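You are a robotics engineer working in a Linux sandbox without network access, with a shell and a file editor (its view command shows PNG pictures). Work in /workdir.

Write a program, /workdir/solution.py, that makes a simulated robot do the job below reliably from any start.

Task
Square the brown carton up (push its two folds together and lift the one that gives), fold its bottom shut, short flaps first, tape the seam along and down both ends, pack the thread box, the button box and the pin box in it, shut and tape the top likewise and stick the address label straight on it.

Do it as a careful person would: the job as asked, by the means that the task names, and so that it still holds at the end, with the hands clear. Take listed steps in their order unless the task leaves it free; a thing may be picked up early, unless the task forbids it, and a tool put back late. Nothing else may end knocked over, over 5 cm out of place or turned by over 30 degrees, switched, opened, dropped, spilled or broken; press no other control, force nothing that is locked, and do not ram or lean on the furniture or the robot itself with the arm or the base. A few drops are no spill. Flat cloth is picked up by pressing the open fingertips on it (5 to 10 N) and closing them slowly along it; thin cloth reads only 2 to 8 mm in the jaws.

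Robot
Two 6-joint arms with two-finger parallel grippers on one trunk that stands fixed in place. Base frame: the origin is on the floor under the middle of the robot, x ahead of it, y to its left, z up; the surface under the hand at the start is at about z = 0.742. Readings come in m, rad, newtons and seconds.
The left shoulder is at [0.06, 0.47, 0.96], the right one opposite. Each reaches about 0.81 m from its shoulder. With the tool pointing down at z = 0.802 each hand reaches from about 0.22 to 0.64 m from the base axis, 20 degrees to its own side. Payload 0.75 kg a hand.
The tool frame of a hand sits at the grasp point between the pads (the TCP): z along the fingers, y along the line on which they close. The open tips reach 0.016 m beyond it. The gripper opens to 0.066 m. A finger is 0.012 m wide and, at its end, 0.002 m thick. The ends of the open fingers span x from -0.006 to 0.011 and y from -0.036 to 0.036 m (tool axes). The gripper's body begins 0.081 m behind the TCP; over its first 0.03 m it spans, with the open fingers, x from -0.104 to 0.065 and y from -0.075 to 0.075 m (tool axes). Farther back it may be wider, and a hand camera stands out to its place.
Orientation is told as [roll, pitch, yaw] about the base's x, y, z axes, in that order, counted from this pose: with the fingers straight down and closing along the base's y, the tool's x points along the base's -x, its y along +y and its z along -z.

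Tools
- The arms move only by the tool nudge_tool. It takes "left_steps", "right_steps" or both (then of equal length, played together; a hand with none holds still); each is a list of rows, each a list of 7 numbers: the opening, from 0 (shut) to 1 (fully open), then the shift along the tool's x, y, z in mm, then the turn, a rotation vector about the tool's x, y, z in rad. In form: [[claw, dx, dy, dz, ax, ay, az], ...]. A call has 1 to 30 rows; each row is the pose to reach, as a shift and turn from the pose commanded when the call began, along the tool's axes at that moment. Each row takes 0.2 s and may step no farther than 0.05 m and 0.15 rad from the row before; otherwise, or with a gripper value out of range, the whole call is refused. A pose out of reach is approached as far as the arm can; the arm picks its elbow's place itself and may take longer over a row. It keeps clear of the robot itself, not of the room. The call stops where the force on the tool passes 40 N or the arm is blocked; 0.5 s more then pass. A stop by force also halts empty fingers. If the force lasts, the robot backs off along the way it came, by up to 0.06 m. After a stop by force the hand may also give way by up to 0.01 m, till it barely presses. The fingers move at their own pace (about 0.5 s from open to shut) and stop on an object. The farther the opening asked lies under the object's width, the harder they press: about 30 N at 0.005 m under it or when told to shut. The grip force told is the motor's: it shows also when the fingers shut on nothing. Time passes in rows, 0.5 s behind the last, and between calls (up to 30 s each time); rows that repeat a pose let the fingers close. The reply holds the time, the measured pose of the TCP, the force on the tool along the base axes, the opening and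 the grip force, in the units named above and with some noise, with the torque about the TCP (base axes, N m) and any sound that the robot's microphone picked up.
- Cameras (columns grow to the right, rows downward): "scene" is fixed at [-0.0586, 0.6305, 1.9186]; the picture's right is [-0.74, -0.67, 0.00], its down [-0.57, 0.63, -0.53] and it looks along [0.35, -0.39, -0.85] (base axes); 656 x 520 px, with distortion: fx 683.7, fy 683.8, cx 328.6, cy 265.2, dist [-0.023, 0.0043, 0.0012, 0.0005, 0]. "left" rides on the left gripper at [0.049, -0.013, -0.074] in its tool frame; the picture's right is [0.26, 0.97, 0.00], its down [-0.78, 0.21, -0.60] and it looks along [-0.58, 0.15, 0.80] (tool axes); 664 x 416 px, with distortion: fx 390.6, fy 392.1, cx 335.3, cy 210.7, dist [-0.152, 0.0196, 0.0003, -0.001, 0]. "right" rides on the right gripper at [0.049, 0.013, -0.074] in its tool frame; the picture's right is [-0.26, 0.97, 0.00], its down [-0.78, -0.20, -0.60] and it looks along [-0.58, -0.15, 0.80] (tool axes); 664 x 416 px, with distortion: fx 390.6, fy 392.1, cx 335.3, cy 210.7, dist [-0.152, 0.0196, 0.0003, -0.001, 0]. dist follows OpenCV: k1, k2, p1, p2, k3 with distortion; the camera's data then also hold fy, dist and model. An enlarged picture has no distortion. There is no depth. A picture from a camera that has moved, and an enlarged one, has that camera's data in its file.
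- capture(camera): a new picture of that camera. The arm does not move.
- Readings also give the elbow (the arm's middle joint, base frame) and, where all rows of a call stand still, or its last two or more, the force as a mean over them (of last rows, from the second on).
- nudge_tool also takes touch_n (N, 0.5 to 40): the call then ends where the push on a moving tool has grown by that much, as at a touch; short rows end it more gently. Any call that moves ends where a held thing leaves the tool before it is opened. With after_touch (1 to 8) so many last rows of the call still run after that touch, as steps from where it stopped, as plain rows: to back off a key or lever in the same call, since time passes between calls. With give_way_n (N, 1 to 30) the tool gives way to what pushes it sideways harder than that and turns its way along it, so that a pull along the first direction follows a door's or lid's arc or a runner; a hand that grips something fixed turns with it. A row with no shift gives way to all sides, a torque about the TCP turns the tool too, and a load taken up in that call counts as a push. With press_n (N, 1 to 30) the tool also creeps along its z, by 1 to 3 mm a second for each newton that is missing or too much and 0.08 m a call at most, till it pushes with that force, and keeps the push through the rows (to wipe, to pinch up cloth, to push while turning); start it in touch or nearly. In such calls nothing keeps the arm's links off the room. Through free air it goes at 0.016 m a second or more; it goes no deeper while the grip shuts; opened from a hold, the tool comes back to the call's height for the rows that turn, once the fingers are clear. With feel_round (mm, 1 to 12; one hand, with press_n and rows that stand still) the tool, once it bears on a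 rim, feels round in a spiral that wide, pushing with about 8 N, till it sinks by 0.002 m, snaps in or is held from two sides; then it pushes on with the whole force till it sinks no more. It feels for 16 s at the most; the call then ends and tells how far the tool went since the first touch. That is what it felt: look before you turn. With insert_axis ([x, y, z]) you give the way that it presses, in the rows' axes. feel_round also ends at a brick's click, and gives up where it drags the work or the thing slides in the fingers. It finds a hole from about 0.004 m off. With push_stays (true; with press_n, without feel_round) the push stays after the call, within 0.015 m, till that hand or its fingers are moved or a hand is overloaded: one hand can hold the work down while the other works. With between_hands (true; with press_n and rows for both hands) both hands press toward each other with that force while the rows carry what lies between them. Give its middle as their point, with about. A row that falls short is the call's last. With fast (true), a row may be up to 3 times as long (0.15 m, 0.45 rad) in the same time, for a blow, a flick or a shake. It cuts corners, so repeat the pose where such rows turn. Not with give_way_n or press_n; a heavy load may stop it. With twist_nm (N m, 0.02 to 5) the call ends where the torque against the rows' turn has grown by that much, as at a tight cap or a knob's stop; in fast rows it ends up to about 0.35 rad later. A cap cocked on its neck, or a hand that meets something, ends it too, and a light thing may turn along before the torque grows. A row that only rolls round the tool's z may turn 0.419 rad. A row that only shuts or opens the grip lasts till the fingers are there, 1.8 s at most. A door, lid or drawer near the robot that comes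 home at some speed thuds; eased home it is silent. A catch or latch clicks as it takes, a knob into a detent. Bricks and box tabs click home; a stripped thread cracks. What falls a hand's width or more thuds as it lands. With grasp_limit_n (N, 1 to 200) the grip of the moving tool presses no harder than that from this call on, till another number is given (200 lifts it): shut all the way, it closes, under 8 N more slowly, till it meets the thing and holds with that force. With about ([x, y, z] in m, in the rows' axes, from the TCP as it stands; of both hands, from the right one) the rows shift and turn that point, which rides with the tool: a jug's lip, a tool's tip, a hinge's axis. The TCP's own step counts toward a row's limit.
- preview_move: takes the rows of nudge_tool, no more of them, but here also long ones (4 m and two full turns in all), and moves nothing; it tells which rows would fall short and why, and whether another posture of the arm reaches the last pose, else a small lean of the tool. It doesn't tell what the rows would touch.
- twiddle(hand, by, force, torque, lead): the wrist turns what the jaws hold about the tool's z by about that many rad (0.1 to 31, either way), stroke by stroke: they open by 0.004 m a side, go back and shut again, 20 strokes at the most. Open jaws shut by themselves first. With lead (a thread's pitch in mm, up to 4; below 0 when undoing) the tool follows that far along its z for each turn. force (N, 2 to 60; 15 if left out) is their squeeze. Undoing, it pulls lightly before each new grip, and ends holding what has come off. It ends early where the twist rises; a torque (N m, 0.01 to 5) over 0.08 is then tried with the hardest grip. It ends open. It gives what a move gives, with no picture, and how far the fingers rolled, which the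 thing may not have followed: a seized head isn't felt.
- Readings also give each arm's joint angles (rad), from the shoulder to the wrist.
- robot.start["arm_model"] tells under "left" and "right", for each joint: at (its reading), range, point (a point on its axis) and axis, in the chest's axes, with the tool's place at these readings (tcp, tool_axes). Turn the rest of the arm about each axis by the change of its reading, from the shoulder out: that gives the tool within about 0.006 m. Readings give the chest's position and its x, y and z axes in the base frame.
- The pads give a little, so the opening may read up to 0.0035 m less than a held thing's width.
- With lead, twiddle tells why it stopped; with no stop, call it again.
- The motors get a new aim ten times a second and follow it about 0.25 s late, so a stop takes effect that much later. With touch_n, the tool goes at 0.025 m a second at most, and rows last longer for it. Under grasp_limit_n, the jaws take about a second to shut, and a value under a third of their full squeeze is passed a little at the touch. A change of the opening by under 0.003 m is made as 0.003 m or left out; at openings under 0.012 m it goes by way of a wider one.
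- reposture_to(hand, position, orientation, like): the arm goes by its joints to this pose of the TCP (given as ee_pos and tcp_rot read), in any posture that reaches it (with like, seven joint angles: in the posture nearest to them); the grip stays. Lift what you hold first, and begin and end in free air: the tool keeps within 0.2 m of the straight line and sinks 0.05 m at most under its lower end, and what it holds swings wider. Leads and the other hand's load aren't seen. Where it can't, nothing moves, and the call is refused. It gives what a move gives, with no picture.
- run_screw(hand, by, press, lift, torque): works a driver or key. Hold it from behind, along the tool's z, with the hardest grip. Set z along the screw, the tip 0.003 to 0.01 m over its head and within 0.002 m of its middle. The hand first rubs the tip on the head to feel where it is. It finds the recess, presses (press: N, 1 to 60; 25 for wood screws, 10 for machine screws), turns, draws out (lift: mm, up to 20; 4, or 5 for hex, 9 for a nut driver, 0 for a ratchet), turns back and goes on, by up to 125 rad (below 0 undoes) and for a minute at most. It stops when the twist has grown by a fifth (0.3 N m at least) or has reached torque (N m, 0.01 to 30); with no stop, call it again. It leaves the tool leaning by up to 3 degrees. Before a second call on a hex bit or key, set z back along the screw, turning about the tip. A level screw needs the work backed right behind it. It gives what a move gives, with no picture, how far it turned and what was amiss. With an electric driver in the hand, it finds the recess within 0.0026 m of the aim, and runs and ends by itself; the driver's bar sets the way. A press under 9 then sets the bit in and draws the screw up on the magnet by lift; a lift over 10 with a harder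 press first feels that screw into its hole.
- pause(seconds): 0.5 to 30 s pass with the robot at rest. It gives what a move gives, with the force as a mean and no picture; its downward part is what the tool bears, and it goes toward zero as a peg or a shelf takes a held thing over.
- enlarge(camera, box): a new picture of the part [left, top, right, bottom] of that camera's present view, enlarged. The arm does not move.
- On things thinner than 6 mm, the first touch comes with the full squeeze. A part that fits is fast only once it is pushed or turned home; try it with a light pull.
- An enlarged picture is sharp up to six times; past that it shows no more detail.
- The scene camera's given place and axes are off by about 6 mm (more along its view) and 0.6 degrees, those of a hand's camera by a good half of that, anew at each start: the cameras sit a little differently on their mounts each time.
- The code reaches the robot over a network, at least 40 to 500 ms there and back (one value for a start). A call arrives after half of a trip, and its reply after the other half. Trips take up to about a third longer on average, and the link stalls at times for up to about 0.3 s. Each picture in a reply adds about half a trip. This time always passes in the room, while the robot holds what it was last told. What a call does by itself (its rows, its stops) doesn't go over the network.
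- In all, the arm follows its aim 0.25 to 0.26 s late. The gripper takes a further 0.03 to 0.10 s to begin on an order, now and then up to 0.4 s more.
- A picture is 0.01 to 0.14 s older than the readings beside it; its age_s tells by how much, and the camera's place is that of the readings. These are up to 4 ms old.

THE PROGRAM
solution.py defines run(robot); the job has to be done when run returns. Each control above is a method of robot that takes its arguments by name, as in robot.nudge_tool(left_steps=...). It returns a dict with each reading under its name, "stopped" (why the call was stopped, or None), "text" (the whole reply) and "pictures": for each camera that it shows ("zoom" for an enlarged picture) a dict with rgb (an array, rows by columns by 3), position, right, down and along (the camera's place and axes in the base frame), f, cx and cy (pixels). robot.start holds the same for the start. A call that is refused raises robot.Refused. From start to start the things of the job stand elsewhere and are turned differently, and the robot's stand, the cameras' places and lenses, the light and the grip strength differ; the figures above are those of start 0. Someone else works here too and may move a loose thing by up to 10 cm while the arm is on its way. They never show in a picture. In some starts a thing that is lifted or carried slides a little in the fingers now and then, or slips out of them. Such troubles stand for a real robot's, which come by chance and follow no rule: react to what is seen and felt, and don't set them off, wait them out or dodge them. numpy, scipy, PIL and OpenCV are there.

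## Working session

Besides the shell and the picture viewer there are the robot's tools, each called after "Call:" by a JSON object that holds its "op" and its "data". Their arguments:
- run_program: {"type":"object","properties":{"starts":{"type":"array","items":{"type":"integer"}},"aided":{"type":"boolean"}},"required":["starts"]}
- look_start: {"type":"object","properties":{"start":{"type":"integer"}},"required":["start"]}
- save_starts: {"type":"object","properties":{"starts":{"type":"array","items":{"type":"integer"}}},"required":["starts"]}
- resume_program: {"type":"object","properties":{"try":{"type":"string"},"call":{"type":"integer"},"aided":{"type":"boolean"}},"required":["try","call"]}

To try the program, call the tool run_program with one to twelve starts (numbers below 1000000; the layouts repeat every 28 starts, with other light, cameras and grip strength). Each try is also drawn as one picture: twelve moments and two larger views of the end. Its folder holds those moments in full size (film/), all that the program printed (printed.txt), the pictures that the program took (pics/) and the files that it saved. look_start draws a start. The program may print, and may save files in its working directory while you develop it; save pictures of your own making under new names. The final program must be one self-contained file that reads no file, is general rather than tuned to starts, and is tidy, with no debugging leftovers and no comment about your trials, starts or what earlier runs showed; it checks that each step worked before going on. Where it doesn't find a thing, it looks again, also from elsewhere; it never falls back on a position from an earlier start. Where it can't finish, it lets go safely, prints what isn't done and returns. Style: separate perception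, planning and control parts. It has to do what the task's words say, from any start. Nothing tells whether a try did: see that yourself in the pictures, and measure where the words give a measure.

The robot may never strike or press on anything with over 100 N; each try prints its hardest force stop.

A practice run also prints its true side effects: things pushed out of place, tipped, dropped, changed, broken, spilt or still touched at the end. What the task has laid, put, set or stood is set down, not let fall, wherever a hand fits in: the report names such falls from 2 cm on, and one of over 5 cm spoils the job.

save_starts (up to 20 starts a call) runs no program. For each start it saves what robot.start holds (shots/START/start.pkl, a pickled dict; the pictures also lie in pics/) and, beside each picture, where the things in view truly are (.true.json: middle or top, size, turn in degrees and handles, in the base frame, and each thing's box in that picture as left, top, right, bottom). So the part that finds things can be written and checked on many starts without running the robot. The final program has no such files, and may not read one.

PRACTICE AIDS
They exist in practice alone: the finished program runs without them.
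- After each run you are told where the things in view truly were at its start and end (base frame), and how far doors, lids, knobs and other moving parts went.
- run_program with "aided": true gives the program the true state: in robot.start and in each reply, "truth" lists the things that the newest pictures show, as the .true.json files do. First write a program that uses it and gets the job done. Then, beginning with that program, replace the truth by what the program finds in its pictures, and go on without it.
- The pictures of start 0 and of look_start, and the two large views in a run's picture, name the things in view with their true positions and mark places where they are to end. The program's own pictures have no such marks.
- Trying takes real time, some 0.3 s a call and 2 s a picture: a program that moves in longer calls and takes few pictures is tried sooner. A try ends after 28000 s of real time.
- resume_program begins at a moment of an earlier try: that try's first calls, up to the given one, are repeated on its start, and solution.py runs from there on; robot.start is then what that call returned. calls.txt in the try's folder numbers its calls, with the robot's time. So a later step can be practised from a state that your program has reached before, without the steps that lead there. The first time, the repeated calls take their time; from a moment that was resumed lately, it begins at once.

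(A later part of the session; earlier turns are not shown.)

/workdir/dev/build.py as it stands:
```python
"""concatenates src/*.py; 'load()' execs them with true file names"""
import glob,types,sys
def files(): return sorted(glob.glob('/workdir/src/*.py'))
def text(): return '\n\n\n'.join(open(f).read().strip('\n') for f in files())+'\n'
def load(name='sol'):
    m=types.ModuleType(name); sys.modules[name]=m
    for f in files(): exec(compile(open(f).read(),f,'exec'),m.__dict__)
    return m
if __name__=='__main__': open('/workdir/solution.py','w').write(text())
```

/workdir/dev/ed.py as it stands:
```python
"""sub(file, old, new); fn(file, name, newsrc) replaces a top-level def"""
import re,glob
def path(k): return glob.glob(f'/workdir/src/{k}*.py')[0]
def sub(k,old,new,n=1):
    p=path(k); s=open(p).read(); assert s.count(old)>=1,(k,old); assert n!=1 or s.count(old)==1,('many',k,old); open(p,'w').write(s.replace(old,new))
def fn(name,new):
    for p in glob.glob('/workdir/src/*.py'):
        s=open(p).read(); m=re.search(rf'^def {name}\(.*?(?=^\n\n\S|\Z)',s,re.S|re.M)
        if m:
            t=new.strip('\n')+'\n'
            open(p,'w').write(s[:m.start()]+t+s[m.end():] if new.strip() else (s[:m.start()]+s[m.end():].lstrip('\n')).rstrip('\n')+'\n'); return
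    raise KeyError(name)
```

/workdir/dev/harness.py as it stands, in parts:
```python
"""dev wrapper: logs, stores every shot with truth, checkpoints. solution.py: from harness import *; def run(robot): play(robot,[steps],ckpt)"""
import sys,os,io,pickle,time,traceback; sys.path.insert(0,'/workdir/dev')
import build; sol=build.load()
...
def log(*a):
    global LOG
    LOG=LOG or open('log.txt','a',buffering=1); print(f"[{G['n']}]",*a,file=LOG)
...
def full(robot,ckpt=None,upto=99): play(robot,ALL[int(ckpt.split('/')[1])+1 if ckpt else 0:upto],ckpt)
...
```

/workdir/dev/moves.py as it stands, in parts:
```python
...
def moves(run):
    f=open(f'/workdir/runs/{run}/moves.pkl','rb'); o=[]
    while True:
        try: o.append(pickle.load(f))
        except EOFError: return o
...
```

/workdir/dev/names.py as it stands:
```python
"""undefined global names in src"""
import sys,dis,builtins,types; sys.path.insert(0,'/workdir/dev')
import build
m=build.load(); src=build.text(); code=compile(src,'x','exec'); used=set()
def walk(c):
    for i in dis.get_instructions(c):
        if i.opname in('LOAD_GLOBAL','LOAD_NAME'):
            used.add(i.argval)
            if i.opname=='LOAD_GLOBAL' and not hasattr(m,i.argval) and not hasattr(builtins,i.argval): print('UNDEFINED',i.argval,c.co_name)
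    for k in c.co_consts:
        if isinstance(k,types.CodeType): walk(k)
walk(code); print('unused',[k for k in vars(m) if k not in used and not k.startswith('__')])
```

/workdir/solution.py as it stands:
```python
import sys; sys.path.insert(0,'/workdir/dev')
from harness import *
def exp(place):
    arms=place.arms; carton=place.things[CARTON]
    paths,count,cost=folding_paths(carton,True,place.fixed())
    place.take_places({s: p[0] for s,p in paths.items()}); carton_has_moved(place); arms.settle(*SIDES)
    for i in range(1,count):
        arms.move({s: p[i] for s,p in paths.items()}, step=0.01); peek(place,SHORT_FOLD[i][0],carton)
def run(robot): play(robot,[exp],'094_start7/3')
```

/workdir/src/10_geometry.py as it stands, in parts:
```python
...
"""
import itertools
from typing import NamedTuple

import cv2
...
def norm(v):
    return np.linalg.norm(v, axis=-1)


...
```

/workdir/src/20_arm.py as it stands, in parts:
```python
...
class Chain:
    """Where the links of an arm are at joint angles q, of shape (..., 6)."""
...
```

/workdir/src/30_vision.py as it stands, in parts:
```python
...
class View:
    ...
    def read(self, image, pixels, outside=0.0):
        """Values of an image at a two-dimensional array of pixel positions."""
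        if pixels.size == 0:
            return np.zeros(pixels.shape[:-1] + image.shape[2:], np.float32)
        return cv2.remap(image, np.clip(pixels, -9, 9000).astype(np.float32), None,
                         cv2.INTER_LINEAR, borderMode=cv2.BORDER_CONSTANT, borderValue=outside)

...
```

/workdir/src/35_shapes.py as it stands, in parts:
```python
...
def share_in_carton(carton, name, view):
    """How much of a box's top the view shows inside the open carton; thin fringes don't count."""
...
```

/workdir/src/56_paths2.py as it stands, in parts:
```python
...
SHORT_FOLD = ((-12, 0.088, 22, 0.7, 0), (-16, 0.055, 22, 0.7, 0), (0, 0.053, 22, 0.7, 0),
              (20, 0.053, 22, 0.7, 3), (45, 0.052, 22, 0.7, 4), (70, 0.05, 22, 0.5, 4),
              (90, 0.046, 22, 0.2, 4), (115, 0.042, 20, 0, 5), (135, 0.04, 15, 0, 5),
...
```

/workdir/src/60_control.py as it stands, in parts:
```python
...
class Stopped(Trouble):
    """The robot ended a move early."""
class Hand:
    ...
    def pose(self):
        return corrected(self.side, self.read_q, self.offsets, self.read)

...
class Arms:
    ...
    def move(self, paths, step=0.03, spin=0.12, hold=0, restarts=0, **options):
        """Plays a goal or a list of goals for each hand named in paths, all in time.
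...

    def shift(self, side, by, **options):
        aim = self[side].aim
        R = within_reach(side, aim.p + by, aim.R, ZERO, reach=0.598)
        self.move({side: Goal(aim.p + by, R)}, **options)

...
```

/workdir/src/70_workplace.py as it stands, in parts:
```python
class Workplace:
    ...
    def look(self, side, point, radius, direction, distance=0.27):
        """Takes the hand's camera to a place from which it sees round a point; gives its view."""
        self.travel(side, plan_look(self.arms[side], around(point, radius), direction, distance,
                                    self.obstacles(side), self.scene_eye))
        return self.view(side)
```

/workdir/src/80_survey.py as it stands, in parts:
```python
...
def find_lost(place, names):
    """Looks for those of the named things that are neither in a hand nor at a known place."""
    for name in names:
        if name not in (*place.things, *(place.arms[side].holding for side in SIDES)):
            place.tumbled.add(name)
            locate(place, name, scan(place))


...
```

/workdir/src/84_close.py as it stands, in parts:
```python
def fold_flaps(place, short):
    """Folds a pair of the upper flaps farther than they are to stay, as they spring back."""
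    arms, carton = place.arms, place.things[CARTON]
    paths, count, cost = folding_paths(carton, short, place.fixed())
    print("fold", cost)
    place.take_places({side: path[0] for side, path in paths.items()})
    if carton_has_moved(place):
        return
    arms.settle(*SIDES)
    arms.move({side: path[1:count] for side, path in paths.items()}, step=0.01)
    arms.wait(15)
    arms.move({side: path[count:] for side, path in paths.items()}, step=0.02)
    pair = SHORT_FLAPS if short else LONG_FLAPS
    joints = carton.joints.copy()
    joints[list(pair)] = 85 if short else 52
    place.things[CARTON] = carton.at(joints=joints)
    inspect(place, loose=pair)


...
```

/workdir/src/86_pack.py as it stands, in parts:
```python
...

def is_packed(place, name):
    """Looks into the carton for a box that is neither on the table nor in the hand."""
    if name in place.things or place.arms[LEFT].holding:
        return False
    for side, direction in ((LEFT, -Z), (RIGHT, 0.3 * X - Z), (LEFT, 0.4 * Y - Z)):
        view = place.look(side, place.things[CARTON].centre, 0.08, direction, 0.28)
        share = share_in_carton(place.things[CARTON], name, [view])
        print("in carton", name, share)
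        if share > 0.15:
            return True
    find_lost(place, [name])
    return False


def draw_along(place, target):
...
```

```bash
cd /workdir && cat > /tmp/e1.py <<'EOF'
import sys; sys.path.insert(0,'/workdir/dev')
from ed import *
sub('10','import itertools\n','import itertools\nfrom contextlib import suppress\n')
fn('is_packed','''
def is_packed(place, name):
    """Looks into the carton for a box that is neither on the table nor in the hand."""
    if name in place.things or place.arms[LEFT].holding:
        return False
    carton = place.things[CARTON]
    for side, lean in ((LEFT, 0.22 * carton.v), (RIGHT, 0.3 * X), (LEFT, 0.4 * Y), (LEFT, ZERO)):
        share = share_in_carton(carton, name, place.look(side, carton.centre, 0.08, lean - Z, 0.28))
        print("in carton", name, share)
        if share > 0.1:
            return True
    find_lost(place, [name])
    return False
''')
sub('60','''    def shift(self, side, by, **options):''','''    def venture(self, paths, step, lag):
        """Plays paths goal by goal; if a hand is held up, all go back the way they came."""
        ways_back = {side: [] for side in paths}
        try:
            for goals in zip(*paths.values()):
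                for side, way in ways_back.items():
                    way.insert(0, self[side].aim._replace(push=ZERO))
                self.move(dict(zip(paths, goals)), step=step, hold=1)
                print("lag", [round(1000 * norm(self[side].pose[0] - self[side].aim.p)) for side in paths])
                if max(norm(self[side].pose[0] - self[side].aim.p) for side in paths) > lag:
                    raise Stopped("a hand was held up")
        except Stopped:
            self.move(ways_back, step=step, restarts=2)
            raise

    def shift(self, side, by, **options):''')
sub('84','''    arms.move({side: path[1:count] for side, path in paths.items()}, step=0.01)
''','''    arms.venture({side: path[1:count] for side, path in paths.items()}, 0.008, 0.035)
''')
sub('56','''(20, 0.053, 22, 0.7, 3), (45, 0.052, 22, 0.7, 4), (70, 0.05, 22, 0.5, 4),''','''(20, 0.053, 22, 0.7, 4), (45, 0.052, 22, 0.7, 5), (70, 0.05, 22, 0.5, 4),''')
EOF
python3 /tmp/e1.py && python3 dev/names.py; cat > /tmp/lag.py <<'EOF'
import sys,glob; sys.path.insert(0,'/workdir/dev')
from harness import *
import re
for d in sorted(glob.glob('/workdir/runs/094_start*')):
    ns=[int(m.group(1)) for m in re.finditer(r'\[(\d+)\] fold',open(d+'/log.txt').read())]
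    mv=[]; f=open(d+'/moves.pkl','rb')
    while True:
        try: mv.append(pickle.load(f))
        except EOFError: break
    o=''
    for n in ns:
        c=[m for m in mv if n<m['n']<n+40 and norm(m['push'])>5.5]
        if c:
            c=[m for m in c if m['n']==c[0]['n']]
            o+=' '+str([round(1000*norm(Chain(m['side'],m['read']+m['off']).p-Chain(m['side'],m['aim']).p)) for m in c])
    print(d[-11:],o)
EOF
python3 /tmp/lag.py
```

```text
unused ['least_squares', 'slope', 'NEUTRAL', 'run']
094_start17  [11, 7] [4, 2] [13, 13] [9, 10]
094_start18  [10, 9] [6, 3] [15, 15] [7, 8]
094_start19  [10, 9] [9, 5] [13, 17] [6, 7]
094_start20  [7, 9] [6, 6] [13, 14] [6, 6]
094_start22  [11, 11] [5, 3] [16, 16] [7, 7]
094_start23  [12, 9] [7, 5] [15, 13] [8, 10]
094_start25  [9, 9] [9, 4] [14, 14] [10, 10]
094_start26  [16, 11] [3, 7] [17, 15] [6, 8]
094_start27  [13, 11] [7, 6] [16, 17] [7, 10]
/094_start4  [9, 12] [5, 6] [14, 15] [7, 10]
/094_start7 
/094_start8  [16, 6] [7, 6] [13, 14] [10, 12]
```

```bash
cd /workdir && sed -i 's/for side, path in paths.items()}, 0.008, 0.035)/for side, path in paths.items()}, 0.008, 0.03)/' src/84_close.py && cat dev/D && cat dev/dry.py | head -80 && (time dev/D) 2>&1 | tail -40
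```

```text
#!/bin/bash
export OMP_NUM_THREADS=1; cd /workdir; python3 dev/dry.py $(seq 0 2 27) > /tmp/d1 2>&1 &  python3 dev/dry.py $(seq 1 2 27) > /tmp/d2 2>&1; wait; cat /tmp/d1 /tmp/d2 | cut -c1-${1:-300} | grep -v 's {}$' | head -40
"""dry run of the whole job with perfect perception and arms: python3 dev/dry.py N.."""
import sys,traceback; sys.path.insert(0,'/workdir/dev')
from layouts import *
import sol
OUT=[]; sol.print=lambda *a:OUT.append(' '.join(map(str,a))) if str(a[0])[:4] in('Tryi','Stop') else None
class R:
    class Refused(Exception): pass
S={}
def caller():
    return next(f.name for f in traceback.extract_stack()[::-1] if '/src/8' in f.filename or '/src/9' in f.filename)
def _send(s,rows,options):
    P=S['place']; S['calls']+=1
    for side,row in rows.items():
        H=s[side]; last=row[-1]; G=[c.goal for c in row]
        q=joint_path(side,np.array([g.p for g in G]),np.array([g.R for g in G]),H.read_q)
        qs=joint_path(side,np.array([c.p for c in row]),np.array([c.R for c in row]),H.read_q)
        if joint_room(qs).min()<0: OUT.append(f'sent out of reach {side} {caller()}')
        b=Chain(side,q).balls(max(g.grip for g in G),H.cargo); O=s[OTHER[side]]
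        for name,bl in [('stand',STAND),('poster',[P.fixtures['poster']])]+[(k,t.blocks()) for k,t in P.things.items() if k not in('mat',CARTON,LABEL)]:
            gap=Obstacles(bl).gap(*b).min(); who=caller()
            if gap<(0.002 if name not in('stand','poster') else -.004) and not (name==GUN and 'gun' in who or name in BOX_SIZES and 'box' in who or name==FEEDER and who=='take_label'): S['hit'][(who,side[0],name)]=min(gap,S['hit'].get((who,side[0],name),1))
        H.sent,H.aim,H.rubbing=last[:2],last.goal,last.rubbing; H.read_q=q[-1]; H.read=(last.goal.p+last.goal.push*vec(1,1,0)*.0002,last.goal.R); w=0
        near=[k for k,t in P.things.items() if k in BOX_SIZES and norm(t.p-H.read[0])<.06]
        if H.holding in BOX_SIZES or near: w=BOX_SIZES[H.holding or near[0]][1]
        if H.holding==GUN or GUN in P.things and norm(P.things[GUN].point(GUN_GRASP)-H.read[0])<.02: w=.02
        H.opening=max(w,JAW*last.goal.grip)
    gap=gap_between(*[Chain(h,s[h].q).balls(s[h].aim.grip,s[h].cargo) for h in SIDES])
    if gap<-.006: S['hit'][(caller(),'arms')]=min(gap,S['hit'].get((caller(),'arms'),1))
Arms._send=_send; Arms.call=lambda s,*a,**k:None; Arms.get_in_step=lambda s,h:None
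def feel(s,side,d): s.shift(side,.009*d); return s[side].pose[0]
Arms.feel=feel
Workplace.view=Workplace.close_view=lambda *a:None
sol.search_carton=sol.track_carton=lambda g,*a:(g[0],.8); sol.best_fit=lambda t,*a:(t[0],.8); sol.share_in_carton=lambda *a:1; sol.tape_marks=lambda *a:np.ones(10)
def dry(n):
    o,mat,poster=layout(n); r=R(); r.start=pickle.load(open(f'/workdir/shots/{n}/start.pkl','rb')); P=Workplace(r); S.update(place=P,calls=0,hit={}); OUT.clear(); t0=time.time()
    P.things.update(o,mat=mat); P.fixtures['poster']=poster_block(poster); del P.fixtures['clutter']; moved=[]
    try:
        for step,name in STEPS[2:]: step(P)
    except Trouble as e: OUT.append(f'FAILED {name}: {e}')
    except Exception: OUT.append(traceback.format_exc()[-600:])
    print(n,f"{S['calls']} calls {time.time()-t0:.0f}s",{' '.join(k):round(v*1000) for k,v in S['hit'].items()},*dict.fromkeys(OUT),flush=True)
if __name__=='__main__':
    for n in sys.argv[1:]: dry(int(n))
2 327 calls 18s {'roll arms': -7}
4 322 calls 23s {'roll arms': -7}
8 337 calls 32s {'roll arms': -7}
24 351 calls 45s {'roll arms': -7}
15 327 calls 17s {'roll arms': -7}
21 349 calls 33s {'roll arms': -7}
25 340 calls 27s {'roll arms': -7}

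real	6m46.309s
user	12m15.233s
sys	0m26.719s
```

```bash
cd /workdir && rm -rf bak/src_f && cp -r src bak/src_f && cat > solution.py <<'EOF'
import sys; sys.path.insert(0,'/workdir/dev')
from harness import *
def run(robot): full(robot)
EOF
```

```text
(no output)
```

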